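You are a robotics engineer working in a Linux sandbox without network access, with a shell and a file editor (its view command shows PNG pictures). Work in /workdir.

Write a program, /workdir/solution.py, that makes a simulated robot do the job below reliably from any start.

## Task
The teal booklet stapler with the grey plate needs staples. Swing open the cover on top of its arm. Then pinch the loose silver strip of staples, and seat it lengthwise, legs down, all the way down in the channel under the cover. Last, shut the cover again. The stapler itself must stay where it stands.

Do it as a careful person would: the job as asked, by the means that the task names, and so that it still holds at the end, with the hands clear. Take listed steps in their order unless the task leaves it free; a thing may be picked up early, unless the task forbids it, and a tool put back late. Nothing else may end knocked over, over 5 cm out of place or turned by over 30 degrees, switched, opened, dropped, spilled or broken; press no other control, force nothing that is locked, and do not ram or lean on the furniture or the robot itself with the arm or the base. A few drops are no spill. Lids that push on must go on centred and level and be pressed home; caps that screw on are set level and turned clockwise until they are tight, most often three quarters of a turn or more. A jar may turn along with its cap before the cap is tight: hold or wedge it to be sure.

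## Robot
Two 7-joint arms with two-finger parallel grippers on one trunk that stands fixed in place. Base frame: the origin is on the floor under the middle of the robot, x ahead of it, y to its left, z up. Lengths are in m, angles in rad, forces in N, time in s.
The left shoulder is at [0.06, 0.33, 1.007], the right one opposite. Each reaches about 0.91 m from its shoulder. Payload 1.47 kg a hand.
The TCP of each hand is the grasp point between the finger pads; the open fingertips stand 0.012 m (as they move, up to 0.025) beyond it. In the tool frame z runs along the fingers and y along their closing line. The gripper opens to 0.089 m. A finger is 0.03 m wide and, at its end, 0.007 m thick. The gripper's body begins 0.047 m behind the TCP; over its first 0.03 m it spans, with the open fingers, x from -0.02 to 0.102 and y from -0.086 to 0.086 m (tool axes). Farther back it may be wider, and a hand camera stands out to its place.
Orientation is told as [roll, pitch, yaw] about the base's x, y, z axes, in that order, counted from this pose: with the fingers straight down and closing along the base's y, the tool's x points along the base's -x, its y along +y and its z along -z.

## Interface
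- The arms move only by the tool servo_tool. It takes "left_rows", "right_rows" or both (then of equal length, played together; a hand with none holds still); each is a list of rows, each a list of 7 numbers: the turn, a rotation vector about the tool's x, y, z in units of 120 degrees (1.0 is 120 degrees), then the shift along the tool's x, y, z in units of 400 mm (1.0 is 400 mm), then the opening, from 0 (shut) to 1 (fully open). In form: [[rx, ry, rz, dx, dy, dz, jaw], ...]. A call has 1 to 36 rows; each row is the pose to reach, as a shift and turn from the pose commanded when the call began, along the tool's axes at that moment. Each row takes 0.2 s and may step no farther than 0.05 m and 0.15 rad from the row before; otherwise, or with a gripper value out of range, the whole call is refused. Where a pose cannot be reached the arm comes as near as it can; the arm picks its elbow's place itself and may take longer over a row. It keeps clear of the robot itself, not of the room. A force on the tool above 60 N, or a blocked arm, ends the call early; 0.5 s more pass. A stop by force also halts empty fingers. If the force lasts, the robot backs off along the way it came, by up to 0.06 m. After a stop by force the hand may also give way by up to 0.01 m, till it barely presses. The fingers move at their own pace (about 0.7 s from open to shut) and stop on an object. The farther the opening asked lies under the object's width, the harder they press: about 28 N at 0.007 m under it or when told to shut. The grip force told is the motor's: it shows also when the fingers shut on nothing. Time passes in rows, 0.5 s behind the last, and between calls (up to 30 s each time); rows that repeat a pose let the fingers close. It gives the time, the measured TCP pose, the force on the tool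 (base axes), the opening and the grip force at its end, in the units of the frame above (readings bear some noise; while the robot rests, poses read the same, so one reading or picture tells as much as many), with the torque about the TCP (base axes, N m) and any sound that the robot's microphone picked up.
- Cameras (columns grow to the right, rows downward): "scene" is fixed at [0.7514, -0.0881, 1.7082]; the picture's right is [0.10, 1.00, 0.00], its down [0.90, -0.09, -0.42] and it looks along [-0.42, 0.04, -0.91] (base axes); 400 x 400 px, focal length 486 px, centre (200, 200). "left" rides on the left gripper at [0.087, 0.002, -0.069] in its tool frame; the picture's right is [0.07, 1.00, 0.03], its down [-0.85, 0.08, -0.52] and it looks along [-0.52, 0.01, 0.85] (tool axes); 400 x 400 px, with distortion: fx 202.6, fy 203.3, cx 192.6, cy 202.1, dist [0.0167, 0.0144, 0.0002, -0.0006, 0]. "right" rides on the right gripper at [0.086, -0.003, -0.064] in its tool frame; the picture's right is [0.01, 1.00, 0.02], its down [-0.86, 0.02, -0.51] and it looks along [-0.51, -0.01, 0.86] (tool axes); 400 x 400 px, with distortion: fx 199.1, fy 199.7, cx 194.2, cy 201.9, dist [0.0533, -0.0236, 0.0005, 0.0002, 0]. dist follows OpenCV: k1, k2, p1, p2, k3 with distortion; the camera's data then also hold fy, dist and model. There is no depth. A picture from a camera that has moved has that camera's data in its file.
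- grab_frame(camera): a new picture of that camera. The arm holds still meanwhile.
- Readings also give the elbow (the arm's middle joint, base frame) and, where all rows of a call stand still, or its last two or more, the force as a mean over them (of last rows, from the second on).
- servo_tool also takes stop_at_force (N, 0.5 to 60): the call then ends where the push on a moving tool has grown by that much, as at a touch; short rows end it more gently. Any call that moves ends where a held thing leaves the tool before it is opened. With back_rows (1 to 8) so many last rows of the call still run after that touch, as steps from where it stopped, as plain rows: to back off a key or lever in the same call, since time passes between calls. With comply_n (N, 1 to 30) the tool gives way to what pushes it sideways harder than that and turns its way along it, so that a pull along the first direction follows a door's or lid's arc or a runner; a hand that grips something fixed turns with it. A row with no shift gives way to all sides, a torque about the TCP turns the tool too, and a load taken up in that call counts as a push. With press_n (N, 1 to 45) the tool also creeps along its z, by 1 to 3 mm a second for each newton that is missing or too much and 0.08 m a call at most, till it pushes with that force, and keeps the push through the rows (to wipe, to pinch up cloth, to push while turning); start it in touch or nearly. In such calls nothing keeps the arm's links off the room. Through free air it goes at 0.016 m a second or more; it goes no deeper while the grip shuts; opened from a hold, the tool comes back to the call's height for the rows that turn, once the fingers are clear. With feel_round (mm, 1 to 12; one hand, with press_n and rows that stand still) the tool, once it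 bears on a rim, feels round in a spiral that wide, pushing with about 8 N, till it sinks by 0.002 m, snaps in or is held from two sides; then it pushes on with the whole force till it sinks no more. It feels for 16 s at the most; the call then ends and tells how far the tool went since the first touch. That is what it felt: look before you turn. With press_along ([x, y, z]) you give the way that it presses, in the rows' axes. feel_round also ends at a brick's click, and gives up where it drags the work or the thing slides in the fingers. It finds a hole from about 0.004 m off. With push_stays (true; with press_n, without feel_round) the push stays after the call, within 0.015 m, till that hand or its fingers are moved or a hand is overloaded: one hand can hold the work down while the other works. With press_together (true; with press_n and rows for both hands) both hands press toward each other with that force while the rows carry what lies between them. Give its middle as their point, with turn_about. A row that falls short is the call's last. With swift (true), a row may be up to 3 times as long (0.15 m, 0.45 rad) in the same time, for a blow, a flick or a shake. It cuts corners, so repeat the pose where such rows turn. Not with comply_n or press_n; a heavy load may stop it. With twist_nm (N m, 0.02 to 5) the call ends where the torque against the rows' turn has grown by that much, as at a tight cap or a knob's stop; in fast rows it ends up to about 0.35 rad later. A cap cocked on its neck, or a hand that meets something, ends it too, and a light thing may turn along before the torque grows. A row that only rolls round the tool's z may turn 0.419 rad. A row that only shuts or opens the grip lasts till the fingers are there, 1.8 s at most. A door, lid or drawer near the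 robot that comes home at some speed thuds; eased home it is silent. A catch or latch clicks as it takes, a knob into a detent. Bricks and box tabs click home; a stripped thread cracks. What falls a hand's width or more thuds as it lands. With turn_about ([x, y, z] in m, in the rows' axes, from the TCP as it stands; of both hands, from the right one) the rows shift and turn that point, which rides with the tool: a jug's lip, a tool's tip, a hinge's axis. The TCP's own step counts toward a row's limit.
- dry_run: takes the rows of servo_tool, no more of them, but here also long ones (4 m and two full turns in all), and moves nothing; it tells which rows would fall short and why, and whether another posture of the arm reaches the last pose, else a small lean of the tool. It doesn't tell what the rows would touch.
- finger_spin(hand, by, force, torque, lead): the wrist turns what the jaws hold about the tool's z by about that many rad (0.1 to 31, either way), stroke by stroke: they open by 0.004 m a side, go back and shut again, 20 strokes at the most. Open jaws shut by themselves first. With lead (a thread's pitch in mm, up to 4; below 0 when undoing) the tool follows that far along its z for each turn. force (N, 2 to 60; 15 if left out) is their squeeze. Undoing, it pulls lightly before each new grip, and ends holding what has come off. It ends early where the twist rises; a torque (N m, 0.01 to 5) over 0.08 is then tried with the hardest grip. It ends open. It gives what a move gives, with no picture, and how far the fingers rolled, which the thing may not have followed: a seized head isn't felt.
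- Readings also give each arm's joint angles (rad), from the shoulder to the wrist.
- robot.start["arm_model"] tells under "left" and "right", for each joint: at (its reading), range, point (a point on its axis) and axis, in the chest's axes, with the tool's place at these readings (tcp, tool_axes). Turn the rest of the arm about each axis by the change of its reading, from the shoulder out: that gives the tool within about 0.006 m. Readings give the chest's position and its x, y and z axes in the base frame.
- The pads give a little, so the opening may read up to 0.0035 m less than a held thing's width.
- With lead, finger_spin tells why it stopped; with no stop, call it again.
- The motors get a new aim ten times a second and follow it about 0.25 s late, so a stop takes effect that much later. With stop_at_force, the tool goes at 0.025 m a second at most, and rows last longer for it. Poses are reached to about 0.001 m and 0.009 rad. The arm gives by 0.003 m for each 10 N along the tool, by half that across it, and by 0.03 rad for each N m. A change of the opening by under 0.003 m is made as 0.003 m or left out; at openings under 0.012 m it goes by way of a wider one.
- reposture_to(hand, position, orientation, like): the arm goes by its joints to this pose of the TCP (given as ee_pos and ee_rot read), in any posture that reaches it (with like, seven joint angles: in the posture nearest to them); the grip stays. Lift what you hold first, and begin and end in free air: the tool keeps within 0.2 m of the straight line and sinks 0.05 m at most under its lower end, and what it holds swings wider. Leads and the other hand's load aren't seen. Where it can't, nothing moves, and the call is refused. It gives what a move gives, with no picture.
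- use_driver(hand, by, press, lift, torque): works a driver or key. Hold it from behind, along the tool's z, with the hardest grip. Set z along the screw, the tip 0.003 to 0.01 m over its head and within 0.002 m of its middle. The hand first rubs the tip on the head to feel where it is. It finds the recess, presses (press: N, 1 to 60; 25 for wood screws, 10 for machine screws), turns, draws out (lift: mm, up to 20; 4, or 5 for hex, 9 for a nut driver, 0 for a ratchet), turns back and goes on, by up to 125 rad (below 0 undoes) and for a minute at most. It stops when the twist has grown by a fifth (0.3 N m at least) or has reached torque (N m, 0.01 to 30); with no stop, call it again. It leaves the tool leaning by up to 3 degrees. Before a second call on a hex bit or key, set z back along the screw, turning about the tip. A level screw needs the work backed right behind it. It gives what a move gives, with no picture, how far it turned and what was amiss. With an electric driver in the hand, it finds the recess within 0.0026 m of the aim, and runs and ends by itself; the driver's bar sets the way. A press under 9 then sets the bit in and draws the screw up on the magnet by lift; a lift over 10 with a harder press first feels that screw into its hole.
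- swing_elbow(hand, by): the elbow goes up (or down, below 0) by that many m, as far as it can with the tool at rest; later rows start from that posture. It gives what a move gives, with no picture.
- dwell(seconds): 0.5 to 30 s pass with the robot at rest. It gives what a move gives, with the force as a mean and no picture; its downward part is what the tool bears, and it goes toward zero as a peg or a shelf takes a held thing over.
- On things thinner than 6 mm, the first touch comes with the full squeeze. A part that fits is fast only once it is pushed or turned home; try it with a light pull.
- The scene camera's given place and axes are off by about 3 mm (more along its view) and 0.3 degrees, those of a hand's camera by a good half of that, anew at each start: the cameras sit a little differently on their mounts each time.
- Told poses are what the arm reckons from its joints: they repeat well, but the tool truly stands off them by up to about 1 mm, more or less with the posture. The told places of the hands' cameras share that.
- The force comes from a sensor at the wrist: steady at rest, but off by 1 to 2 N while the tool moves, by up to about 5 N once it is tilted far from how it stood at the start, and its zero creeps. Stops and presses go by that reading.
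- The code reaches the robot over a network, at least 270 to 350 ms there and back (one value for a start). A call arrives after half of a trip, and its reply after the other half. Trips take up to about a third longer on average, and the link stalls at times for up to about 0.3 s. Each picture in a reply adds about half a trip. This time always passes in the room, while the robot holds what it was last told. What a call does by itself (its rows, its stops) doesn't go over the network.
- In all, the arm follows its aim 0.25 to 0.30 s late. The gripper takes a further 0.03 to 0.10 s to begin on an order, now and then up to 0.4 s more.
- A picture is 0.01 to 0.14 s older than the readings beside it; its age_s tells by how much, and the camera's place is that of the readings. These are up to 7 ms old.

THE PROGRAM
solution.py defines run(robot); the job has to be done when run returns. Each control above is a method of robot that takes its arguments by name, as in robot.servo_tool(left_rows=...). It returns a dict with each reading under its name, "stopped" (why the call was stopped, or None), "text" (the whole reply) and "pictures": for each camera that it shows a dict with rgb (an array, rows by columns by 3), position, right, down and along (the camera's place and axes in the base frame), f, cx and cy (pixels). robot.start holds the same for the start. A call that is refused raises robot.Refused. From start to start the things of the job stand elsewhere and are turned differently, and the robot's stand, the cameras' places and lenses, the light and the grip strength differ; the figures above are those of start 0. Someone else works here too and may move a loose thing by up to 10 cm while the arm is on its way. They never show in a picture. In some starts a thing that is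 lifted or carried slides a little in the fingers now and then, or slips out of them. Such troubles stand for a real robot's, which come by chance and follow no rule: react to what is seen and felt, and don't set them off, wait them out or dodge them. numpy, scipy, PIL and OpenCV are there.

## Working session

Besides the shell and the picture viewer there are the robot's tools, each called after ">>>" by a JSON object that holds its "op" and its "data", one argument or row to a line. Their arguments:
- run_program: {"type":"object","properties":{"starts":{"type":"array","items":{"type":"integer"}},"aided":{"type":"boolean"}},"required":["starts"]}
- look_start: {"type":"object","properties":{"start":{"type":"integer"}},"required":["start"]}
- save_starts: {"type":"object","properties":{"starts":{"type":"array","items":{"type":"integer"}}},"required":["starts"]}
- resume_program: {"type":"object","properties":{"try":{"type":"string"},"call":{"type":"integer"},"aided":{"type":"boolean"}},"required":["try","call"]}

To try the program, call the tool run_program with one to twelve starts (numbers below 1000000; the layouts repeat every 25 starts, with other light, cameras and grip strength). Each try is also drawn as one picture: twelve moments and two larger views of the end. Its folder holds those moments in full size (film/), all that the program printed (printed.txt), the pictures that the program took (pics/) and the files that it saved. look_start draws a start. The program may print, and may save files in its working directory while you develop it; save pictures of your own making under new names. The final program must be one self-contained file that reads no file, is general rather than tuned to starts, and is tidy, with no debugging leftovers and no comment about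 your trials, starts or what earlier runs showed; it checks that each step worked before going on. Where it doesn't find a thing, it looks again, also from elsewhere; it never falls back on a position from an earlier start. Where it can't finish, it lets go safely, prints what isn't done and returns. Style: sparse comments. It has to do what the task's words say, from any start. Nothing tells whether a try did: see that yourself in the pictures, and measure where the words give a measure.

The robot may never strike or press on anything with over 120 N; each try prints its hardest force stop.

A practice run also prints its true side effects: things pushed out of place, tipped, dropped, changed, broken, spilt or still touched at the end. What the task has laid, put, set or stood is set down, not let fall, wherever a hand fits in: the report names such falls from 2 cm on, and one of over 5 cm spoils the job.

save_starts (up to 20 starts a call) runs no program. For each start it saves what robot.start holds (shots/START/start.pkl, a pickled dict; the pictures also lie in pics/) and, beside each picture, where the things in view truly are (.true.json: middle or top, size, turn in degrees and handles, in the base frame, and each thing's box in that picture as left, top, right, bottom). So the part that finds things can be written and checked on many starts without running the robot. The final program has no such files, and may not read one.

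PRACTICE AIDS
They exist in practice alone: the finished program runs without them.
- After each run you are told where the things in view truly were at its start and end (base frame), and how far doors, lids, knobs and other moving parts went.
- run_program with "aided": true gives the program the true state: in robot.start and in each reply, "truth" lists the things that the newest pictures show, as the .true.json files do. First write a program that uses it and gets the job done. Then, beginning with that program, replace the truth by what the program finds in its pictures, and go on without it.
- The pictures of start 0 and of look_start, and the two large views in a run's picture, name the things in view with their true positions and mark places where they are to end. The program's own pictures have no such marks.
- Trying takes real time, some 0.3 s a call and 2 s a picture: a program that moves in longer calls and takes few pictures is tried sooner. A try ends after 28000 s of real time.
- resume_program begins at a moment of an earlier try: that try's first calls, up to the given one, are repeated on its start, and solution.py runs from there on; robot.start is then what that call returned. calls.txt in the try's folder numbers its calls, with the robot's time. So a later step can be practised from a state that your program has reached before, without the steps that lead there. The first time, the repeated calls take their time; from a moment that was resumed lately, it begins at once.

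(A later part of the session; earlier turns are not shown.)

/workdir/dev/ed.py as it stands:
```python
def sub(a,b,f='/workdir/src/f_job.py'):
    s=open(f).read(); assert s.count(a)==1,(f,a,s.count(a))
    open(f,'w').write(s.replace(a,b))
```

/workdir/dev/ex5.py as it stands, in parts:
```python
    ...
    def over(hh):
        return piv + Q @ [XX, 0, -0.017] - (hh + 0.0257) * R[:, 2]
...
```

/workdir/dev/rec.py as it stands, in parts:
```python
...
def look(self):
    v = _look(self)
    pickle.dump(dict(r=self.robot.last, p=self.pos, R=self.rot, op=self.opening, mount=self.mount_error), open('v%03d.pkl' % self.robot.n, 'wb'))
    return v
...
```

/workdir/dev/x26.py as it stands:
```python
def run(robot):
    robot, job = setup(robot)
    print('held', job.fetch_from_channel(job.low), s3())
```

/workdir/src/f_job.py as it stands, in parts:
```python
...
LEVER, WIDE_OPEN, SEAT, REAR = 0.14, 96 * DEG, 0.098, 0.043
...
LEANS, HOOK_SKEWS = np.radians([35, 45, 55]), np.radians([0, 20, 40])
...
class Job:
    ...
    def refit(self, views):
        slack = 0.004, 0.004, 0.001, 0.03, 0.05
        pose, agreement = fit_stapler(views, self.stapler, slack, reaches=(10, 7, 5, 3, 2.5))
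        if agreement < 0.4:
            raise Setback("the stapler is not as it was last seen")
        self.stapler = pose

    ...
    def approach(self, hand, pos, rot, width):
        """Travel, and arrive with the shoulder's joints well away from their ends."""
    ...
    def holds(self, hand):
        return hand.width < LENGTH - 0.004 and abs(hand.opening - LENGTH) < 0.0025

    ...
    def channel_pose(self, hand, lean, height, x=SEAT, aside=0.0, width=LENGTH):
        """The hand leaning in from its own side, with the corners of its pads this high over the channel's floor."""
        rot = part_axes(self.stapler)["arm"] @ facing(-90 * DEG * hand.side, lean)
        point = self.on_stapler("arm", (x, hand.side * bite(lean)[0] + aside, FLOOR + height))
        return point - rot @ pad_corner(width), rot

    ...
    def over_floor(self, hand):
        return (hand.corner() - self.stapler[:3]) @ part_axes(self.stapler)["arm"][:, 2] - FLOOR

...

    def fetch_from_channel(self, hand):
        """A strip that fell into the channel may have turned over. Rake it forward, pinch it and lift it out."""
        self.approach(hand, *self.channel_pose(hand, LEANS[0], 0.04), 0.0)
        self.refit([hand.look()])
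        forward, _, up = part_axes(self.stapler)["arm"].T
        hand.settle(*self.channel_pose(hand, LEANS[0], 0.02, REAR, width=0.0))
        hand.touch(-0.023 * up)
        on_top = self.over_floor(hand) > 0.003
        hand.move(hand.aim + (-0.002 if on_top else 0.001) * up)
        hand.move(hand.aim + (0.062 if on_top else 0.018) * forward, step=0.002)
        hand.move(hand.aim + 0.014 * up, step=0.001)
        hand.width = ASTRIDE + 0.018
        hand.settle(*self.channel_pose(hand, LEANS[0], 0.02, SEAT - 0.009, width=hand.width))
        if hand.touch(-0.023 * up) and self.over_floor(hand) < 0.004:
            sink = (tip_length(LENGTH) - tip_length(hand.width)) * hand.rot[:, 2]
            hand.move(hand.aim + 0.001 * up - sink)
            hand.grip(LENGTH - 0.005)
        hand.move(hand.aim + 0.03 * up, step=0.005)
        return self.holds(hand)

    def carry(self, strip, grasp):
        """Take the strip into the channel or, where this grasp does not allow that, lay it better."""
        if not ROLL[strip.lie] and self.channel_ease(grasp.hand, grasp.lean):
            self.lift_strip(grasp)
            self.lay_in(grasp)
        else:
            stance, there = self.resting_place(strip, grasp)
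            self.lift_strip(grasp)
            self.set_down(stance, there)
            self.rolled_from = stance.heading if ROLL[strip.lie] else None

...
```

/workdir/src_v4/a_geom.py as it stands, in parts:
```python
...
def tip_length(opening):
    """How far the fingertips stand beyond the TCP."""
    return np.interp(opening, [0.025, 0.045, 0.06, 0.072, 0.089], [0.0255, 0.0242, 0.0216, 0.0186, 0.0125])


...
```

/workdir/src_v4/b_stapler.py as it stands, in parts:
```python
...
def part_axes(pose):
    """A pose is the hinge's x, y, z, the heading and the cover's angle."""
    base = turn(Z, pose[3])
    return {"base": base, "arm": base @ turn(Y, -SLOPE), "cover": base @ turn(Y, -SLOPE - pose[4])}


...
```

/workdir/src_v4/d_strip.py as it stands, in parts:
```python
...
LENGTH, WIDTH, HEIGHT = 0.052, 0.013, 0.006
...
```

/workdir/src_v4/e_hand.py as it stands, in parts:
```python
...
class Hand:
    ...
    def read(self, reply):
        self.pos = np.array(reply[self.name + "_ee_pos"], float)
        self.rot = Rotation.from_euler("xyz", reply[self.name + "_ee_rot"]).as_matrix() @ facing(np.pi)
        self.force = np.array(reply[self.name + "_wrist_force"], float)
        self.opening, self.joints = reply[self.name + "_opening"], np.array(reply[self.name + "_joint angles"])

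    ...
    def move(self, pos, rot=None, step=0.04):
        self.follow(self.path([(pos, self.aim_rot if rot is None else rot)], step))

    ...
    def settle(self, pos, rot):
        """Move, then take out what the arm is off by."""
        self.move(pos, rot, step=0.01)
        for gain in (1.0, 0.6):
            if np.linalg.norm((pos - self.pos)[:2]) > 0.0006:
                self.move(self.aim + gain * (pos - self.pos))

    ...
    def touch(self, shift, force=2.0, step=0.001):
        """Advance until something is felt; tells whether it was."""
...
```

>>> {"op": "run_program", "data": {
  "starts": [20,409,6,8,1,11],
  "aided": true
}}

```text
start 20: the program ran to its end; ended at 274 s after 148 calls; force stops 0; side effects: none; picture: runs/116_start20/film.png
truly, at the start (base frame, m): stapler cover middle [0.573, -0.147, 0.857], turned to -0.0 degrees (shut 0.0, open 100.0); strip of staples middle [0.649, 0.115, 0.796], turned -146.0 degrees; stapler magazine top [0.582, -0.15, 0.84], turned 76.0 degrees; bottle of craft paint middle [0.564, -0.42, 0.842], turned 12.0 degrees; stapler arm middle [0.582, -0.15, 0.839], turned to -0.0 degrees (shut 0.0, open 11.0)
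truly, at the end (base frame, m): stapler cover middle [0.574, -0.147, 0.857], turned to -0.0 degrees (shut 0.0, open 100.0); strip of staples middle [80.944, 15.351, -100.004], turned 165.0 degrees; stapler magazine top [0.584, -0.149, 0.84], turned 76.0 degrees; bottle of craft paint middle [0.564, -0.42, 0.842], turned 12.0 degrees
truly, parts that move: stapler cover turns from 0 (shut) to 100 (open) degrees: -0 at the start, -0 to 96.6 on the way, -0 at the end; stapler arm turns from 0 (shut) to 11 (open) degrees: -0 at the start, -0 to -0 on the way, -0 at the end; postal scale tare button slides from 0 (shut) to 2 (open) mm: -0 at the start, -0 to -0 on the way, -0 at the end; tag punch lever turns from 0 (shut) to 22 (open) degrees: -0 at the start, -0 to -0 on the way, -0 at the end; embosser lever turns from 0 (shut) to 20 (open) degrees: -0 at the start, -0 to -0 on the way, -0 at the end
The strip slipped from the fingers.
The stapler is loaded and shut.

start 409: the program ran to its end; ended at 1089 s after 574 calls; force stops 0; side effects: none; picture: runs/116_start409/film.png
truly, at the start (base frame, m): stapler cover middle [0.575, 0.037, 0.868], turned to -0.0 degrees (shut 0.0, open 100.0); strip of staples middle [0.664, 0.309, 0.807], turned -22.0 degrees; stapler magazine top [0.585, 0.035, 0.851], turned 83.0 degrees; bottle of hardener middle [0.525, 0.199, 0.883], turned -50.0 degrees
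truly, at the end (base frame, m): stapler cover middle [0.483, 0.044, 0.926], turned to 96.0 degrees (shut 0.0, open 100.0); strip of staples middle [0.583, 0.035, 0.852], turned 175.0 degrees; stapler magazine top [0.593, 0.032, 0.851], turned 84.0 degrees; bottle of hardener middle [0.525, 0.199, 0.883], turned -50.0 degrees
truly, parts that move: stapler cover turns from 0 (shut) to 100 (open) degrees: -0 at the start, -0 to 96 on the way, 96 at the end; stapler arm turns from 0 (shut) to 11 (open) degrees: -0 at the start, -0 to -0 on the way, -0 at the end; embosser lever turns from 0 (shut) to 20 (open) degrees: -0 at the start, -0 to -0 on the way, -0 at the end; postal scale tare button slides from 0 (shut) to 2 (open) mm: -0 at the start, -0 to -0 on the way, -0 at the end; tag punch lever turns from 0 (shut) to 22 (open) degrees: -0 at the start, -0 to -0 on the way, -0 at the end; sharpener shavings drawer slides from 0 (shut) to 70 (open) mm: 0 at the start, 0 to 0 on the way, 0 at the end; badge press die slides from 0 (shut) to 90 (open) mm: 0 at the start, 0 to 0 on the way, 0 at the end
drop at 76 -0 21
The strip slipped from the fingers.
Could not seat the strip: the strip was not found.
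Could not seat the strip: the strip was not found.
Could not seat the strip: the strip was not found.
Could not seat the strip: the strip was not found.
Could not seat the strip: the strip was not found.
Could not seat the strip: the strip was not found.
Not done: seat the strip, shut the cover.

start 6: the program ran to its end; ended at 1104 s after 531 calls; force stops 0; side effects: none; picture: runs/116_start6/film.png
truly, at the start (base frame, m): stapler cover middle [0.551, -0.179, 0.856], turned to -0.0 degrees (shut 0.0, open 100.0); strip of staples middle [0.502, 0.11, 0.794], turned -130.0 degrees; stapler magazine top [0.56, -0.182, 0.839], turned 72.0 degrees; stapler arm middle [0.56, -0.182, 0.838], turned to -0.0 degrees (shut 0.0, open 11.0)
truly, at the end (base frame, m): stapler cover middle [0.466, -0.148, 0.914], turned to 96.5 degrees (shut 0.0, open 100.0); strip of staples middle [0.561, -0.182, 0.84], turned -16.0 degrees; stapler magazine top [0.572, -0.183, 0.839], turned 72.0 degrees; milk jug middle [0.607, 0.295, 0.841], turned 43.0 degrees
truly, parts that move: stapler cover turns from 0 (shut) to 100 (open) degrees: -0 at the start, -0 to 96.5 on the way, 96.5 at the end; stapler arm turns from 0 (shut) to 11 (open) degrees: -0 at the start, -0 to -0 on the way, -0 at the end; embosser lever turns from 0 (shut) to 20 (open) degrees: -0 at the start, -0 to -0 on the way, -0 at the end; postal scale tare button slides from 0 (shut) to 2 (open) mm: -0 at the start, -0 to -0 on the way, -0 at the end; tag punch lever turns from 0 (shut) to 22 (open) degrees: -0 at the start, -0 to -0 on the way, -0 at the end; bag sealer time dial turns from -90 (shut) to 90 (open) degrees: -90 at the start, -90 to -90 on the way, -90 at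 the end
drop at 85 -1 35
The strip slipped from the fingers.
Could not seat the strip: the strip was not found.
Could not seat the strip: the strip was not found.
Could not seat the strip: the strip was not found.
Could not seat the strip: the strip was not found.
Could not seat the strip: the strip was not found.
Could not seat the strip: the strip was not found.
Not done: seat the strip, shut the cover.

start 8: the program ran to its end; ended at 1008 s after 500 calls; force stops 0; side effects: none; picture: runs/116_start8/film.png
truly, at the start (base frame, m): stapler cover middle [0.572, -0.095, 0.878], turned to 11.0 degrees (shut 0.0, open 100.0); strip of staples middle [0.603, 0.076, 0.803], turned 66.0 degrees; stapler magazine top [0.586, -0.091, 0.847], turned 105.0 degrees; book middle [0.528, -0.359, 0.909], turned 126.0 degrees; stapler arm middle [0.586, -0.091, 0.847], turned to -0.0 degrees (shut 0.0, open 11.0); pot of basil middle [0.538, 0.32, 0.925], turned -57.0 degrees
truly, at the end (base frame, m): stapler cover middle [0.477, -0.118, 0.922], turned to 96.5 degrees (shut 0.0, open 100.0); strip of staples middle [0.6, -0.09, 0.853], turned 15.0 degrees; stapler magazine top [0.585, -0.09, 0.847], turned 105.0 degrees; book middle [0.528, -0.359, 0.909], turned 126.0 degrees; pot of basil middle [0.538, 0.32, 0.925], turned -57.0 degrees
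truly, parts that move: stapler cover turns from 0 (shut) to 100 (open) degrees: 11 at the start, 10.6 to 96.5 on the way, 96.5 at the end; stapler arm turns from 0 (shut) to 11 (open) degrees: -0 at the start, -0 to -0 on the way, -0 at the end; embosser lever turns from 0 (shut) to 20 (open) degrees: -0 at the start, -0 to -0 on the way, -0 at the end; postal scale tare button slides from 0 (shut) to 2 (open) mm: -0 at the start, -0 to -0 on the way, -0 at the end; tag punch lever turns from 0 (shut) to 22 (open) degrees: -0 at the start, -0 to -0 on the way, -0 at the end; bag sealer time dial turns from -90 (shut) to 90 (open) degrees: -90 at the start, -90 to -90 on the way, -90 at the end
drop at 71 -3 26
The strip slipped from the fingers.
Could not seat the strip: the strip was not found.
Could not seat the strip: the strip was not found.
Could not seat the strip: the strip was not found.
Could not seat the strip: the strip was not found.
Could not seat the strip: the strip was not found.
Could not seat the strip: the strip was not found.
Not done: seat the strip, shut the cover.

start 1: the program ran to its end; ended at 1021 s after 534 calls; force stops 0; side effects: none; picture: runs/116_start1/film.png
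truly, at the start (base frame, m): stapler cover middle [0.515, -0.012, 0.879], turned to 15.4 degrees (shut 0.0, open 100.0); strip of staples middle [0.581, 0.221, 0.798], turned -114.0 degrees; stapler magazine top [0.532, -0.012, 0.843], turned 91.0 degrees; book middle [0.581, -0.261, 0.897], turned 30.0 degrees; stapler arm middle [0.532, -0.012, 0.842], turned to -0.0 degrees (shut 0.0, open 11.0)
truly, at the end (base frame, m): stapler cover middle [0.416, -0.014, 0.916], turned to 100.0 degrees (shut 0.0, open 100.0); strip of staples middle [0.538, -0.015, 0.847], turned -179.0 degrees; stapler magazine top [0.532, -0.012, 0.843], turned 91.0 degrees; book middle [0.581, -0.261, 0.897], turned 30.0 degrees
truly, parts that move: stapler cover turns from 0 (shut) to 100 (open) degrees: 15.4 at the start, 15 to 100 on the way, 100 at the end; stapler arm turns from 0 (shut) to 11 (open) degrees: -0 at the start, -0 to -0 on the way, -0 at the end; embosser lever turns from 0 (shut) to 20 (open) degrees: -0 at the start, -0 to -0 on the way, -0 at the end; postal scale tare button slides from 0 (shut) to 2 (open) mm: -0 at the start, -0 to -0 on the way, -0 at the end; tag punch lever turns from 0 (shut) to 22 (open) degrees: -0 at the start, -0 to -0 on the way, -0 at the end; bag sealer time dial turns from -90 (shut) to 90 (open) degrees: -90 at the start, -90 to -90 on the way, -90 at the end
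drop at 76 2 29
The strip slipped from the fingers.
Could not seat the strip: the strip was not found.
Could not seat the strip: the strip was not found.
Could not seat the strip: the strip was not found.
Could not seat the strip: the strip was not found.
Could not seat the strip: the strip was not found.
Could not seat the strip: the strip was not found.
Not done: seat the strip, shut the cover.

start 11: the program ran to its end; ended at 377 s after 218 calls; force stops 0; side effects: none; picture: runs/116_start11/film.png
truly, at the start (base frame, m): stapler cover middle [0.58, -0.014, 0.864], turned to -0.0 degrees (shut 0.0, open 100.0); strip of staples middle [0.526, 0.299, 0.803], turned -11.0 degrees; stapler magazine top [0.589, -0.011, 0.848], turned 110.0 degrees; stapler arm middle [0.589, -0.011, 0.847], turned to -0.0 degrees (shut 0.0, open 11.0)
truly, at the end (base frame, m): stapler cover middle [0.58, -0.014, 0.864], turned to -0.0 degrees (shut 0.0, open 100.0); strip of staples middle [78.031, 26.486, -99.997], turned -161.0 degrees; stapler magazine top [0.589, -0.011, 0.848], turned 110.0 degrees; book middle [0.575, 0.491, 0.922], turned -62.0 degrees
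truly, parts that move: stapler cover turns from 0 (shut) to 100 (open) degrees: -0 at the start, -0 to 95.8 on the way, -0 at the end; stapler arm turns from 0 (shut) to 11 (open) degrees: -0 at the start, -0 to -0 on the way, -0 at the end; postal scale tare button slides from 0 (shut) to 2 (open) mm: -0 at the start, -0 to -0 on the way, -0 at the end; tag punch lever turns from 0 (shut) to 22 (open) degrees: -0 at the start, -0 to -0 on the way, -0 at the end; embosser lever turns from 0 (shut) to 20 (open) degrees: -0 at the start, -0 to -0 on the way, -0 at the end
Could not seat the strip: the arm does not reach.
The stapler is loaded and shut.
```

```bash
cd /workdir; for s in 20 409 6 8 1; do echo == $s; grep -A26 "PRINT The strip slipped" runs/116_start$s/log.txt | sed -e 's/ q[-0-9,]*//' -e 's/seat_strip.//' | grep -v "dry_run\|arrived" | cut -c1-150 | head -19; done; echo; grep -n "PRINT" runs/116_start11/log.txt;  grep -B8 "PRINT Could" runs/116_start11/log.txt | cut -c1-400
```

```text
== 20
   PRINT The strip slipped from the fingers.
93 t159.9 reach_strip/sight_strip/look_for_strip/hover/park/travel l10 p[ 615.8    9.3 1169.6] f[ 0.2  0.  -0.3] op0.0471 cov97 strip[646  15 796] yaw
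95 t163.4 reach_strip/sight_strip/look_for_strip/hover/park/travel l10 p[ 465.   251.3 1170.8] f[-0.2 -0.4 -0.3] op0.0471 cov97 strip[646  15 796] yaw
97 t166.3 reach_strip/sight_strip/look_for_strip/hover/park/travel l8 p[ 359.5  420.1 1170.3] f[ 0.   0.  -0.7] op0.0471 cov97 strip[646  15 796] yaw1
99 t170.2 reach_strip/sight_strip/look_for_strip/hover/approach/travel r10 p[ 490.1 -193.4 1170.1] f[0.5 0.3 0.3] op0.0883 cov97 strip[646  15 796] ya
101 t173.7 reach_strip/sight_strip/look_for_strip/hover/approach/travel r10 p[ 619.5   35.3 1141.6] f[0.  0.5 0.8] op0.0883 cov97 strip[646  15 796] y
102 t175.3 reach_strip/sight_strip/look_for_strip/hover/approach/travel swing_elbow cov97 strip[646  15 796] yaw180 tilt0
104 t177.7 reach_strip/sight_strip/look_for_strip/hover/approach/travel r5 p[ 624.3   36.6 1000.3] f[0.  0.5 0.6] op0.0883 cov97 strip[646  15 796] ya
105 t177.7 reach_strip/sight_strip/look_for_strip grab_frame cov97 strip[646  15 796] yaw180 tilt0
   near r0.13 0.87 [645.7  17.  793.3] -1 legs down
107 t197.6 reach_strip/hover/approach/travel r10 p[644.9  14.8 999.7] f[-0.4  1.5  1.4] op0.0724 cov97 strip[646  15 796] yaw180 tilt0
108 t199.3 reach_strip/hover/approach/travel swing_elbow cov97 strip[646  15 796] yaw180 tilt0
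110 t202.7 reach_strip/hover/approach/travel r6 p[645.4  14.6 837.5] f[-0.3  1.4  1.3] op0.0724 cov97 strip[646  15 796] yaw180 tilt0
111 t202.7 reach_strip grab_frame cov97 strip[646  15 796] yaw180 tilt0
   near r0.02 0.68 [644.8  17.5 793.3] -1 legs down
   groove 0.000 (1, 0)
== 409
   PRINT The strip slipped from the fingers.
107 t164.1 fetch_from_channel/approach/travel l3 p[586.8  39.9 920.9] f[-0.4 -0.2  0.5] op0.0000 cov96 strip@[ 66   1 -14] yaw175 tilt11
108 t164.1 fetch_from_channel grab_frame cov96 strip@[ 66   1 -14] yaw175 tilt11
   fit [500.1  45.2 852.2  -6.5  96.7] d [ 0.2 -0.2 -0.2  0.   0. ] ag 0.83 err [ 1.1 -0.8  0.2  0.2  1.2]
109 t166.7 fetch_from_channel/settle l6 p[537.1  47.4 892.1] f[-0.6  0.   0. ] op0.0000 cov96 strip@[ 66   1 -14] yaw175 tilt11
110 t167.8 fetch_from_channel/settle l1 p[536.4  45.4 892.3] f[0.3 0.5 0. ] op0.0000 cov96 strip@[ 66   1 -14] yaw176 tilt11
111 t168.8 fetch_from_channel/settle l1 p[535.9  46.8 892.1] f[ 0.1 -0.9  0.4] op0.0000 cov96 strip@[ 66   1 -14] yaw176 tilt11
112 t172.9 fetch_from_channel/touch l24 p[538.1  46.4 878.9] f[-0.7  0.   0.3] op0.0000 cov96 strip@[ 66   2 -14] yaw176 tilt11 ## stopped in row 17 (
   over_floor 6.6
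113 t174.0 fetch_from_channel l1 p[539.2  45.9 877.3] f[-1.3  0.1  2.1] op0.0000 cov96 strip@[ 66   2 -15] yaw176 tilt11
114 t181.0 fetch_from_channel l31 p[599.8  39.7 888.6] f[-0.4  0.1  1.3] op0.0000 cov96 strip@[104   1 -15] yaw175 tilt11
115 t184.7 fetch_from_channel l14 p[597.3  39.7 902.4] f[-0.4  0.   0.3] op0.0000 cov96 strip@[104   1 -14] yaw175 tilt11
116 t185.9 fetch_from_channel/settle l2 p[582.3  35.8 891.9] f[-0.1  0.1  0.4] op0.0815 cov96 strip@[104   1 -14] yaw175 tilt11
117 t191.1 fetch_from_channel/touch l24 p[586.2  34.7 874.5] f[-0.5 -0.6  0.4] op0.0820 cov96 strip@[ 73   2 -14] yaw175 tilt11 ## stopped in row 22 (
   over_floor 1.5
118 t192.2 fetch_from_channel l1 p[585.2  40.2 881.7] f[0.  0.  0.2] op0.0815 cov96 strip@[ 73   2 -14] yaw175 tilt11
119 t193.6 fetch_from_channel/grip l1 p[584.9  39.4 883.6] f[-1.7  0.   3.7] op0.0473 cov96 strip@[ 75   1 -15] yaw175 tilt11
120 t195.9 fetch_from_channel l7 p[579.5  40.8 911.2] f[-0.5 -0.1 -0.1] op0.0467 cov96 strip@[ 75   1 -15] yaw175 tilt11
122 t199.2 reach_strip/sight_strip/look_for_strip/hover/park/travel l10 p[ 566.1   64.8 1170. ] f[ 0.3 -0.5  0.1] op0.0467 cov96 strip@[ 75   1 -15] y
== 6
   PRINT The strip slipped from the fingers.
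115 t191.3 fetch_from_channel/approach/travel r4 p[ 556.  -182.   907.5] f[-0.3 -0.8  0.4] op0.0000 cov96 strip@[ 70  -1 -14] yaw-15 tilt11
117 t194.6 fetch_from_channel/approach/travel r10 p[ 556.4 -183.2 1132.1] f[-0.4 -0.6  0. ] op0.0000 cov96 strip@[ 70  -1 -14] yaw-15 tilt11
118 t199.4 fetch_from_channel/approach reposture_to cov96 strip@[ 70  -1 -14] yaw-15 tilt11
120 t202.7 fetch_from_channel/approach/travel r10 p[ 557.7 -184.   909.2] f[-0.2 -0.7  0.6] op0.0000 cov96 strip@[ 70  -1 -14] yaw-15 tilt11
121 t202.7 fetch_from_channel grab_frame cov96 strip@[ 70  -1 -14] yaw-15 tilt11
   fit [ 476.1 -153.2  840.4  -18.    95.6] d [-0.5  0.4 -0.3 -0.  -0.1] ag 0.67 err [-0.9  1.8  1.4 -0.2 -0.3]
122 t205.6 fetch_from_channel/settle r6 p[ 508.6 -169.4  881. ] f[-0.1 -1.2  0.3] op0.0000 cov96 strip@[ 70  -1 -14] yaw-16 tilt11
123 t210.5 fetch_from_channel/touch r24 p[ 511.6 -170.9  864.3] f[ 0.4 -1.6  1.2] op0.0000 cov96 strip@[ 69  -1 -13] yaw-16 tilt11 ## stopped in row 2
   over_floor 3.5
124 t211.7 fetch_from_channel r1 p[ 512.  -170.6  864. ] f[-1.8 -1.5  5.6] op0.0000 cov96 strip@[ 69  -1 -13] yaw-16 tilt11
125 t218.8 fetch_from_channel r31 p[ 569.9 -190.   874.4] f[-0.5 -1.1  0.8] op0.0000 cov96 strip@[ 75  -2 -14] yaw-16 tilt11
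126 t222.5 fetch_from_channel r14 p[ 567.6 -189.   887.7] f[-0.3 -1.   0.5] op0.0000 cov96 strip@[ 75  -2 -14] yaw-16 tilt11
127 t223.8 fetch_from_channel/settle r2 p[ 555.1 -178.8  881.2] f[-0.1 -1.4  0.6] op0.0817 cov96 strip@[ 75  -2 -14] yaw-16 tilt11
128 t228.1 fetch_from_channel/touch r24 p[ 557.9 -179.9  867.4] f[-0.6 -1.   0.8] op0.0817 cov96 strip@[ 74  -2 -13] yaw-16 tilt11 ## stopped in row 1
   over_floor 6.1
129 t230.4 fetch_from_channel r7 p[ 552.5 -177.6  896.8] f[-0.2 -1.1  0.7] op0.0817 cov96 strip@[ 74  -2 -13] yaw-16 tilt11
131 t233.9 reach_strip/sight_strip/look_for_strip/hover/approach/travel r10 p[ 564.9 -194.6 1000.3] f[-0.1 -1.2  0. ] op0.0889 cov96 strip@[ 74  -2 -1
133 t236.3 reach_strip/sight_strip/look_for_strip/hover/approach/travel r4 p[ 571.  -204.1 1000. ] f[ 0.1 -1.3  0.6] op0.0889 cov96 strip@[ 74  -2 -13
== 8
   PRINT The strip slipped from the fingers.
101 t165.7 fetch_from_channel/approach/travel swing_elbow cov96 strip@[ 59   0 -15] yaw13 tilt11
103 t167.7 fetch_from_channel/approach/travel l3 p[584.9 -87.4 916.3] f[ 0.1  0.4 -0.1] op0.0000 cov96 strip@[ 59   0 -15] yaw13 tilt11
104 t167.7 fetch_from_channel grab_frame cov96 strip@[ 59   0 -15] yaw13 tilt11
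   fit [ 501.6 -112.9  847.6   14.5   96.8] d [-0.   0.3 -0.4 -0.1  0. ] ag 0.83 err [ 0.6 -0.9 -0.4  0.2  1.1]
105 t170.5 fetch_from_channel/settle l6 p[535.  -98.3 887.7] f[0.3 0.6 0. ] op0.0000 cov96 strip@[ 59   0 -15] yaw13 tilt11
106 t174.8 fetch_from_channel/touch l24 p[538.  -97.6 873.3] f[0.3 0.6 0.3] op0.0000 cov96 strip@[ 59   0 -15] yaw13 tilt11 ## stopped in row 17 (left
   over_floor 5.3
107 t176.1 fetch_from_channel l1 p[538.3 -97.8 873.3] f[-0.6  1.3  2.8] op0.0000 cov96 strip@[ 59   0 -15] yaw13 tilt11
108 t183.4 fetch_from_channel l32 p[595.  -83.1 884.5] f[-4.  -0.7  4.6] op0.0000 cov96 strip@[103  -2 -15] yaw13 tilt11
109 t187.1 fetch_from_channel l14 p[594.7 -83.  897.2] f[ 0.   0.3 -0.1] op0.0000 cov96 strip@[103  -2 -15] yaw14 tilt11
110 t188.4 fetch_from_channel/settle l2 p[582.7 -92.7 887.9] f[0.3 0.4 0. ] op0.0816 cov96 strip@[103  -2 -15] yaw14 tilt11
111 t189.5 fetch_from_channel/settle l1 p[581.8 -92.7 888.1] f[0.2 0.4 0. ] op0.0816 cov96 strip@[103  -2 -15] yaw14 tilt11
112 t194.8 fetch_from_channel/touch l24 p[584.4 -92.1 869.9] f[-0.6  0.7  0.7] op0.0816 cov96 strip@[103  -2 -15] yaw14 tilt11 ## stopped in row 22 (l
   over_floor 1.6
113 t195.9 fetch_from_channel l1 p[581.6 -88.2 877.7] f[ 0.3  0.1 -0.3] op0.0816 cov96 strip@[103  -2 -15] yaw14 tilt11
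114 t197.4 fetch_from_channel/grip l1 p[585.  -85.9 880.9] f[1.4 2.5 3.6] op0.0477 cov96 strip@[100  -3 -14] yaw15 tilt11
115 t199.8 fetch_from_channel l7 p[576.6 -89.1 907.3] f[ 0.4  0.3 -0.2] op0.0468 cov96 strip@[100  -3 -14] yaw15 tilt11
117 t203.4 reach_strip/sight_strip/look_for_strip/hover/park/travel l10 p[ 565.3  -62.3 1169.6] f[ 0.7  0.3 -0.1] op0.0468 cov96 strip@[100  -3 -14] y
== 1
   PRINT The strip slipped from the fingers.
101 t160.1 fetch_from_channel/approach/travel l3 p[532.1  -8.4 912.7] f[ 0.2  0.1 -0.1] op0.0000 cov100 strip@[ 64  -2 -13] yaw-177 tilt169
102 t160.1 fetch_from_channel grab_frame cov100 strip@[ 64  -2 -13] yaw-177 tilt169
   fit [445.  -13.9 843.3   0.9 100.1] d [ 0.2  0.  -0.4 -0.1 -0. ] ag 0.82 err [ 0.  -0.9  0.3  0.3  0.1]
103 t162.9 fetch_from_channel/settle l6 p[481.8  -7.9 884. ] f[ 0.2 -0.1  0. ] op0.0000 cov100 strip@[ 64  -2 -13] yaw-177 tilt169
104 t164.0 fetch_from_channel/settle l1 p[480.9  -7.7 883. ] f[0.2 0.1 0.2] op0.0000 cov100 strip@[ 64  -2 -13] yaw-177 tilt169
105 t168.3 fetch_from_channel/touch l24 p[483.5  -8.2 868.5] f[0.4 0.1 0.4] op0.0000 cov100 strip@[ 64  -2 -13] yaw-177 tilt169 ## stopped in row 17 (
   over_floor 4.9
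106 t169.5 fetch_from_channel l1 p[483.5  -8.2 868.4] f[-1.   1.   3.8] op0.0000 cov100 strip@[ 64  -2 -13] yaw-177 tilt169
107 t176.6 fetch_from_channel l31 p[544.1  -6.9 880.3] f[-3.4  0.1  4.3] op0.0000 cov100 strip@[103  -1 -14] yaw-177 tilt169
108 t180.3 fetch_from_channel l14 p[542.6  -6.8 892.7] f[ 0.  -0.3  0.1] op0.0000 cov100 strip@[103  -1 -14] yaw-177 tilt169
109 t181.6 fetch_from_channel/settle l2 p[529.  -13.1 884.4] f[ 0.3 -0.1  0. ] op0.0819 cov100 strip@[103  -1 -14] yaw-177 tilt169
110 t182.7 fetch_from_channel/settle l1 p[527.8 -13.4 883.3] f[0.3 0.  0. ] op0.0819 cov100 strip@[103  -1 -14] yaw-177 tilt169
111 t187.7 fetch_from_channel/touch l24 p[530.6 -13.6 865.6] f[0.2 0.  0.4] op0.0819 cov100 strip@[103  -1 -14] yaw-177 tilt169 ## stopped in row 21 (
   over_floor 1.6
112 t188.8 fetch_from_channel l1 p[529.   -8.5 872.1] f[0.1 0.  0.1] op0.0819 cov100 strip@[103  -1 -14] yaw-177 tilt169
113 t190.3 fetch_from_channel/grip l1 p[531.4  -8.3 876.3] f[1.  0.7 4.5] op0.0476 cov100 strip@[ 94  -3 -13] yaw-179 tilt169
114 t192.6 fetch_from_channel l7 p[523.5  -8.9 902.3] f[ 0.2  0.  -0.1] op0.0469 cov100 strip@[ 92  -3 -14] yaw-179 tilt169
116 t196.8 reach_strip/sight_strip/look_for_strip/hover/park/travel l10 p[ 513.3   17.4 1169.2] f[0.3 0.  0.2] op0.0469 cov100 strip@[ 92  -3 -14] yaw

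149:   PRINT Could not seat the strip: the arm does not reach.
262:   PRINT The stapler is loaded and shut.
119 t196.5 seat_strip/set_down/hover/approach/travel l10 p[555.1 119.1 901.5] f[-0.1  0.1 -0.3] op0.0520 q-84,-67,85,113,-109,-41,173 cov96 strip[559 120 877] yaw-77 tilt1
120 t197.7 seat_strip/set_down/hover/approach/travel swing_elbow q-84,-66,86,113,-111,-39,174 cov96 strip[558 121 877] yaw-77 tilt1
121 t197.7 seat_strip/set_down/hover/approach/travel dry_run cov96 strip[558 121 877] yaw-77 tilt1
122 t199.8 seat_strip/set_down/hover/approach/travel l3 p[554.  124.1 849.6] f[-0.2  0.1 -0.3] op0.0520 q-87,-93,78,115,-89,-57,175 cov96 strip[557 125 825] yaw-72 tilt0
   arrived left slew 111 room 52 off [ 2.4 -0.4  0.8]
123 t205.6 seat_strip/set_down/touch l33 p[553.9 124.2 828.1] f[-0.3  0.4  0.3] op0.0520 q-87,-94,81,116,-87,-55,175 cov96 strip[558 125 803] yaw-72 tilt0 ## stopped in row 25 (left hand): the force on the tool changed by as much as was asked; the commanded pose now lies on the row's line, as far along as the tool got
124 t206.9 seat_strip/set_down/grip l1 p[554.  124.1 828.1] f[-0.3  0.1 -0.3] op0.0721 q-87,-94,81,116,-87,-55,175 cov96 strip[558 125 803] yaw-72 tilt0
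125 t208.1 seat_strip/set_down l1 p[554.  124.1 858. ] f[-0.4  0.3 -0.1] op0.0721 q-88,-91,78,115,-90,-57,175 cov96 strip[558 125 803] yaw-72 tilt0
   PRINT Could not seat the strip: the arm does not reach.
```

```bash
cd /workdir/dev; cat > e72.py <<'EOF'
from ed import sub
s = open('/workdir/src/f_job.py').read()
a = s.index('    def fetch_from_channel'); b = s.index('    def carry(')
new = '''    def rake_forward(self, hand):
        """Draw or push what lies in the channel to its front, with the shut fingertips."""
        forward, _, up = part_axes(self.stapler)["arm"].T
        hand.settle(*self.channel_pose(hand, LEANS[0], 0.02, REAR, width=0.0))
        hand.touch(-0.023 * up)
        on_top = self.over_floor(hand) > 0.003
        hand.move(hand.aim + (-0.002 if on_top else 0.001) * up)
        hand.move(hand.aim + (0.066 if on_top else 0.02) * forward, step=0.002)
        hand.move(hand.aim + 0.014 * up, step=0.001)

    def fetch_from_channel(self, hand):
        """Take out a strip that fell into the channel, since it may have turned over. Tells whether one is held."""
        for _ in range(3):
            self.approach(hand, *self.channel_pose(hand, LEANS[0], 0.04), 0.0)
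            self.refit([hand.look()])
            self.rake_forward(hand)
            up, hand.width = part_axes(self.stapler)["arm"][:, 2], LENGTH + 0.03
            hand.move(*self.channel_pose(hand, LEANS[0], 0.018, SEAT - 0.006, width=hand.width), step=0.01)
            if hand.touch(-0.021 * up) and self.over_floor(hand) < 0.004:
                tips = hand.aim + tip_length(hand.width) * hand.rot[:, 2] + 0.001 * up
                for hand.width in np.linspace(hand.width, LENGTH - 0.005, 6)[1:]:
                    hand.move(tips - tip_length(hand.width) * hand.rot[:, 2])
            hand.move(hand.aim + 0.03 * up, step=0.005)
            if self.holds(hand):
                return True
        return False

'''
new = new.replace('''                for hand.width in np.linspace(hand.width, LENGTH - 0.005, 6)[1:]:
                    hand.move(tips - tip_length(hand.width) * hand.rot[:, 2])
''', '''                while hand.width > LENGTH:
                    hand.width -= 0.007
                    hand.move(tips - tip_length(hand.width) * hand.rot[:, 2])
''')
s = s[:a] + new + s[b:]
open('/workdir/src/f_job.py', 'w').write(s)
EOF
python e72.py; cd ..; ./build.sh dev/rec.py dev/res2.py dev/x26.py
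```

```text
(no output)
```

>>> {"op": "resume_program", "data": {
  "try": "116_start409",
  "call": 107,
  "aided": true
}}

```text
start 409: the program ran to its end; ended at 226 s after 29 calls; force stops 0; side effects: staples a1 is still touched; picture: runs/117_start409/film.png
truly, at the start (base frame, m): stapler cover middle [0.575, 0.037, 0.868], turned to -0.0 degrees (shut 0.0, open 100.0); strip of staples middle [0.664, 0.309, 0.807], turned -22.0 degrees; stapler magazine top [0.585, 0.035, 0.851], turned 83.0 degrees; bottle of hardener middle [0.525, 0.199, 0.883], turned -50.0 degrees
truly, at the end (base frame, m): stapler cover middle [0.484, 0.046, 0.926], turned to 95.9 degrees (shut 0.0, open 100.0); strip of staples middle [0.596, 0.035, 0.886], turned 174.0 degrees; stapler arm middle [0.594, 0.033, 0.851], turned to -0.0 degrees (shut 0.0, open 11.0); booklet stapler middle [0.625, 0.03, 0.835], turned 84.0 degrees; bottle of hardener middle [0.525, 0.199, 0.883], turned -50.0 degrees; pencil middle [0.858, 0.134, 0.807], turned -15.0 degrees; pencil middle [0.863, 0.212, 0.807], turned 5.0 degrees; pencil middle [0.841, 0.251, 0.807], turned -1.0 degrees; tag punch middle [0.871, -0.131, 0.829], turned -119.0 degrees; tag punch lever middle [0.904, -0.149, 0.865], turned to -0.0 degrees (shut 0.0, open 22.0); treat pouch middle [0.776, 0.339, 0.809]; embosser lever middle [0.816, -0.295, 0.9], turned to -0.0 degrees (shut 0.0, open 20.0); seal embosser middle [0.797, -0.312, 0.829], turned -49.0 degrees
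truly, parts that move: stapler cover turns from 0 (shut) to 100 (open) degrees: -0 at the start, -0 to 95.9 on the way, 95.9 at the end; stapler arm turns from 0 (shut) to 11 (open) degrees: -0 at the start, -0 to -0 on the way, -0 at the end; embosser lever turns from 0 (shut) to 20 (open) degrees: -0 at the start, -0 to -0 on the way, -0 at the end; postal scale tare button slides from 0 (shut) to 2 (open) mm: -0 at the start, -0 to -0 on the way, -0 at the end; tag punch lever turns from 0 (shut) to 22 (open) degrees: -0 at the start, -0 to -0 on the way, -0 at the end
held True 93/2/17,0
```

>>> {"op": "resume_program", "data": {
  "try": "116_start6",
  "call": 120,
  "aided": true
}}

```text
start 6: the program ran to its end; ended at 242 s after 19 calls; force stops 0; side effects: staples a1 is still touched; picture: runs/118_start6/film.png
truly, at the start (base frame, m): stapler cover middle [0.551, -0.179, 0.856], turned to -0.0 degrees (shut 0.0, open 100.0); strip of staples middle [0.502, 0.11, 0.794], turned -130.0 degrees; stapler magazine top [0.56, -0.182, 0.839], turned 72.0 degrees; stapler arm middle [0.56, -0.182, 0.838], turned to -0.0 degrees (shut 0.0, open 11.0)
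truly, at the end (base frame, m): stapler cover middle [0.465, -0.149, 0.914], turned to 96.4 degrees (shut 0.0, open 100.0); strip of staples middle [0.563, -0.182, 0.872], turned -16.0 degrees; stapler magazine top [0.571, -0.184, 0.839], turned 72.0 degrees; stapler arm middle [0.571, -0.184, 0.838], turned to -0.0 degrees (shut 0.0, open 11.0); booklet stapler middle [0.6, -0.193, 0.822], turned 72.0 degrees; pencil middle [0.837, -0.092, 0.795], turned -6.0 degrees; tag punch middle [0.844, -0.262, 0.816], turned -69.0 degrees; pencil middle [0.859, -0.045, 0.795], turned -3.0 degrees; embosser lever middle [0.782, -0.486, 0.887], turned to -0.0 degrees (shut 0.0, open 20.0); seal embosser middle [0.757, -0.494, 0.816], turned -71.0 degrees; pencil middle [0.905, -0.023, 0.795], turned -3.0 degrees; milk jug middle [0.607, 0.295, 0.841], turned 43.0 degrees; treat pouch middle [0.813, 0.154, 0.796]
truly, parts that move: stapler cover turns from 0 (shut) to 100 (open) degrees: -0 at the start, -0 to 96.4 on the way, 96.4 at the end; stapler arm turns from 0 (shut) to 11 (open) degrees: -0 at the start, -0 to -0 on the way, -0 at the end; embosser lever turns from 0 (shut) to 20 (open) degrees: -0 at the start, -0 to -0 on the way, -0 at the end; postal scale tare button slides from 0 (shut) to 2 (open) mm: -0 at the start, -0 to -0 on the way, -0 at the end; tag punch lever turns from 0 (shut) to 22 (open) degrees: -0 at the start, -0 to -0 on the way, -0 at the end
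held True 84/-2/17,2
```

>>> {"op": "resume_program", "data": {
  "try": "116_start8",
  "call": 103,
  "aided": true
}}

```text
start 8: the program ran to its end; ended at 206 s after 18 calls; force stops 0; side effects: staples a1 is still touched; picture: runs/119_start8/film.png
truly, at the start (base frame, m): stapler cover middle [0.572, -0.095, 0.878], turned to 11.0 degrees (shut 0.0, open 100.0); strip of staples middle [0.603, 0.076, 0.803], turned 66.0 degrees; stapler magazine top [0.586, -0.091, 0.847], turned 105.0 degrees; book middle [0.528, -0.359, 0.909], turned 126.0 degrees; stapler arm middle [0.586, -0.091, 0.847], turned to -0.0 degrees (shut 0.0, open 11.0); pot of basil middle [0.538, 0.32, 0.925], turned -57.0 degrees
truly, at the end (base frame, m): stapler cover middle [0.476, -0.119, 0.922], turned to 97.1 degrees (shut 0.0, open 100.0); strip of staples middle [0.584, -0.092, 0.882], turned 14.0 degrees; stapler magazine top [0.585, -0.09, 0.847], turned 105.0 degrees; stapler arm middle [0.585, -0.09, 0.847], turned to -0.0 degrees (shut 0.0, open 11.0); booklet stapler middle [0.615, -0.083, 0.831], turned 105.0 degrees; book middle [0.528, -0.359, 0.909], turned 126.0 degrees; pencil middle [0.843, -0.004, 0.803], turned -16.0 degrees; treat pouch middle [0.764, 0.18, 0.805]; pencil middle [0.88, 0.043, 0.803], turned -1.0 degrees; pencil middle [0.866, 0.085, 0.803], turned 1.0 degrees; tag punch middle [0.821, -0.303, 0.825], turned -124.0 degrees; seal embosser middle [0.709, -0.454, 0.825], turned -50.0 degrees; pot of basil middle [0.538, 0.32, 0.925], turned -57.0 degrees; small parcel middle [0.764, 0.301, 0.837], turned -5.0 degrees
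truly, parts that move: stapler cover turns from 0 (shut) to 100 (open) degrees: 11 at the start, 10.6 to 97.1 on the way, 97.1 at the end; stapler arm turns from 0 (shut) to 11 (open) degrees: -0 at the start, -0 to -0 on the way, -0 at the end; embosser lever turns from 0 (shut) to 20 (open) degrees: -0 at the start, -0 to -0 on the way, -0 at the end; tag punch lever turns from 0 (shut) to 22 (open) degrees: -0 at the start, -0 to -0 on the way, -0 at the end; bag sealer time dial turns from -90 (shut) to 90 (open) degrees: -90 at the start, -90 to -90 on the way, -90 at the end
held True 91/0/17,0
```

>>> {"op": "resume_program", "data": {
  "try": "116_start1",
  "call": 101,
  "aided": true
}}

```text
start 1: the program ran to its end; ended at 198 s after 18 calls; force stops 0; side effects: staples a1 is still touched; picture: runs/120_start1/film.png
truly, at the start (base frame, m): stapler cover middle [0.515, -0.012, 0.879], turned to 15.4 degrees (shut 0.0, open 100.0); strip of staples middle [0.581, 0.221, 0.798], turned -114.0 degrees; stapler magazine top [0.532, -0.012, 0.843], turned 91.0 degrees; book middle [0.581, -0.261, 0.897], turned 30.0 degrees; stapler arm middle [0.532, -0.012, 0.842], turned to -0.0 degrees (shut 0.0, open 11.0)
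truly, at the end (base frame, m): stapler cover middle [0.416, -0.014, 0.916], turned to 100.0 degrees (shut 0.0, open 100.0); strip of staples middle [0.532, -0.014, 0.878], turned -178.0 degrees; stapler arm middle [0.532, -0.012, 0.842], turned to -0.0 degrees (shut 0.0, open 11.0); booklet stapler middle [0.563, -0.012, 0.826], turned 91.0 degrees; book middle [0.581, -0.261, 0.897], turned 30.0 degrees; pencil middle [0.822, 0.046, 0.799], turned 3.0 degrees; pencil middle [0.809, 0.101, 0.799], turned 6.0 degrees; tag punch middle [0.837, -0.169, 0.82], turned -35.0 degrees; treat pouch middle [0.79, 0.258, 0.8]; pencil middle [0.875, 0.158, 0.799], turned -15.0 degrees
truly, parts that move: stapler cover turns from 0 (shut) to 100 (open) degrees: 15.4 at the start, 15 to 100 on the way, 100 at the end; stapler arm turns from 0 (shut) to 11 (open) degrees: -0 at the start, -0 to -0 on the way, -0 at the end; tag punch lever turns from 0 (shut) to 22 (open) degrees: -0 at the start, -0 to -0 on the way, -0 at the end
held True 92/-2/18,1
```

```bash
cd /workdir/dev; ls; for f in x*.py; do echo "== $f: $(head -3 $f | cut -c1-150 | tr '\n' '|')"; done; ls /workdir; grep -il "front" x*.py t*.py 2>/dev/null
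```

```text
all_left.png
all_right.png
all_scene.png
base.py
cal.py
crop.py
data.py
e70.py
e71.py
e72.py
ease.py
ease2.py
ease3.py
ease4.py
ease5.py
ease6.py
ed.py
ex1.py
ex10.py
ex11.py
ex12.py
ex13.py
ex14.py
ex15.py
ex16.py
ex17.py
ex18.py
ex19.py
ex2.py
ex20.py
ex21.py
ex22.py
ex23.py
ex24.py
ex25.py
ex26.py
ex27.py
ex28.py
ex29.py
ex3.py
ex30.py
ex31.py
ex32.py
ex33.py
ex4.py
ex5.py
ex6.py
ex7.py
ex8.py
ex9.py
fk.py
forces.py
geo.py
h1.py
h2.py
h3.py
h4.py
h5.py
head.py
hollow.pkl
lay.py
layouts.png
m.png
mid.py
mont.py
mounts.pkl
p1.py
p2.py
pk.py
plan.py
post.py
post2.py
rec.py
res.py
res2.py
sh.py
show.py
sum.py
summ.py
summ2.py
t1.py
t2.py
t3.py
t4.py
t5.py
t6.py
t7.py
t8.py
x1.py
x10.py
x11.py
x12.py
x13.py
x14.py
x15.py
x16.py
x17.py
x18.py
x19.py
x2.py
x20.py
x21.py
x22.py
x23.py
x24.py
x25.py
x26.py
x3.py
x4.py
x5.py
x6.py
x7.py
x8.py
x9.py
== x1.py: def run(robot):|    robot, job = setup(robot); L_, R_ = job.hands|    pos, rot = job.hold_pose(L_)|
== x10.py: def run(robot):|    robot, job = setup(robot); H = job.low|    ex, ey, n = part_axes(job.stapler)['arm'].T|
== x11.py: LEAN = 45 * DEG|def corner(rot, width): return rot @ [-0.015, 0, tip_length(width)]|def run(robot):|
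== x12.py: def run(robot):|    robot, job = setup(robot, 0, 0); H = job.right|    ex, ey, n = part_axes(job.stapler)['arm'].T|
== x13.py: def run(robot):|    job = Job(robot); H = job.left|    for p, h, l in (((0.55, 0.1, 0.85), -90, 45), ((0.55, 0.1, 0.85), 170, 45), ((0.95, -0.3, 0.85), 0, 10)):|
== x14.py: def corner(rot, width): return rot @ [-0.015, 0, tip_length(width)]|def run(robot):|    robot, job = setup(robot); H = job.left|
== x15.py: def run(robot):|    global LEVER|    robot, job = setup(robot); W = job.right|
== x16.py: def run(robot):|    robot, job = setup(robot, 0.0, 0.0)|    H = job.right|
== x17.py: def q(H): return ','.join('%.0f' % a for a in np.degrees(H.joints))|def swing(robot, H, by=0.3):|    t = robot.t; p = H.pos; a = q(H)|
== x18.py: def q(H): return ','.join('%.0f' % a for a in np.degrees(H.joints))|def rep(robot, H, pos, rot, like):|    t = robot.t; a = q(H)|
== x19.py: def arm(): return _T['stapler arm']['now']|def run(robot):|    robot, job = setup(robot); H = job.low; H.width = 0.047; H.look(); W = H.mate|
== x2.py: def run(robot):|    robot, job = setup(robot, 0.008); L_, R_ = job.hands|    n = part_axes(job.stapler)['arm'][:, 2]; L_.tare = L_.force; p0 = L_.aim|
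== x20.py: def run(robot):|    robot, job = setup(robot); H = job.low; H.width = 0.0; H.tare = np.zeros(3)|    for f in (7, 14, 22, 28, 30, 32, 34, 36, 38, 40, 42, 44, 46, 48, 50):|
== x21.py: # emulated slip over the stapler, then views with truth, then normal recovery|_lay = Job.lay_in|_done = []|
== x22.py: def run(robot):|    robot, job = setup(robot); H = job.low; H.width = 0.072|    v = H.look(); t = _T['strip of staples']; foot = np.array([*t['centre'][:2], job.table.z])|
== x23.py: _oc = Job.open_cover|def open_cover(self):|    self.catch_is_stiff = True; _oc(self)|
== x24.py: def run(robot):|    robot, job = setup(robot, 0.0, 0.0); H, W = job.hands|    job.hold_plate(W, job.pinch_pose(0)); H.bear_down(12)|
== x25.py: # emulated slip right over the channel|_lay = Job.lay_in|_done = []|
== x26.py: def run(robot):|    robot, job = setup(robot)|    print('held', job.fetch_from_channel(job.low), s3())|
== x3.py: def run(robot):|    robot, job = setup(robot, 0.0); H, R_ = job.hands|    A = part_axes(job.stapler)['arm']; ex, ey, n = A.T; lean = 2 * DEG|
== x4.py: def run(robot):|    robot, job = setup(robot, 0.0); H, R_ = job.hands|    A = part_axes(job.stapler)['arm']; ex, ey, n = A.T; lean = -5 * DEG if sx() < 50 else 3 * DEG|
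== x5.py: def run(robot):|    robot, job = setup(robot, 0.0); H, R_ = job.hands|    def rub(tag, point, rot, F=7):|
== x6.py: def run(robot):|    robot, job = setup(robot, 0.0); H, W = job.hands|    for target in (36, 41, 46, 51, 56, 61):|
== x7.py: def run(robot):|    robot, job = setup(robot, 0.0); H, W = job.hands|    H.move(job.above_hold(H), job.hold_pose(H)[1]); H.look(); job.park(H)|
== x8.py: def stroke(job, angle, lean, r):|    rot, axes = facing(job.stapler[3], lean), job.cover_axes(angle)|    return job.stapler[:3] + axes @ (r, 0, 0.0065 + 0.015 * abs(rot[:, 0] @ axes[:, 2])) - TIP * rot[:, 2], rot|
== x9.py: def run(robot):|    robot, job = setup(robot); H = job.low|    ex, ey, n = part_axes(job.stapler)['arm'].T|
build.sh
dev
pics
runs
shots
solution.py
src
src_v1
src_v2
src_v3
src_v4
start0
```

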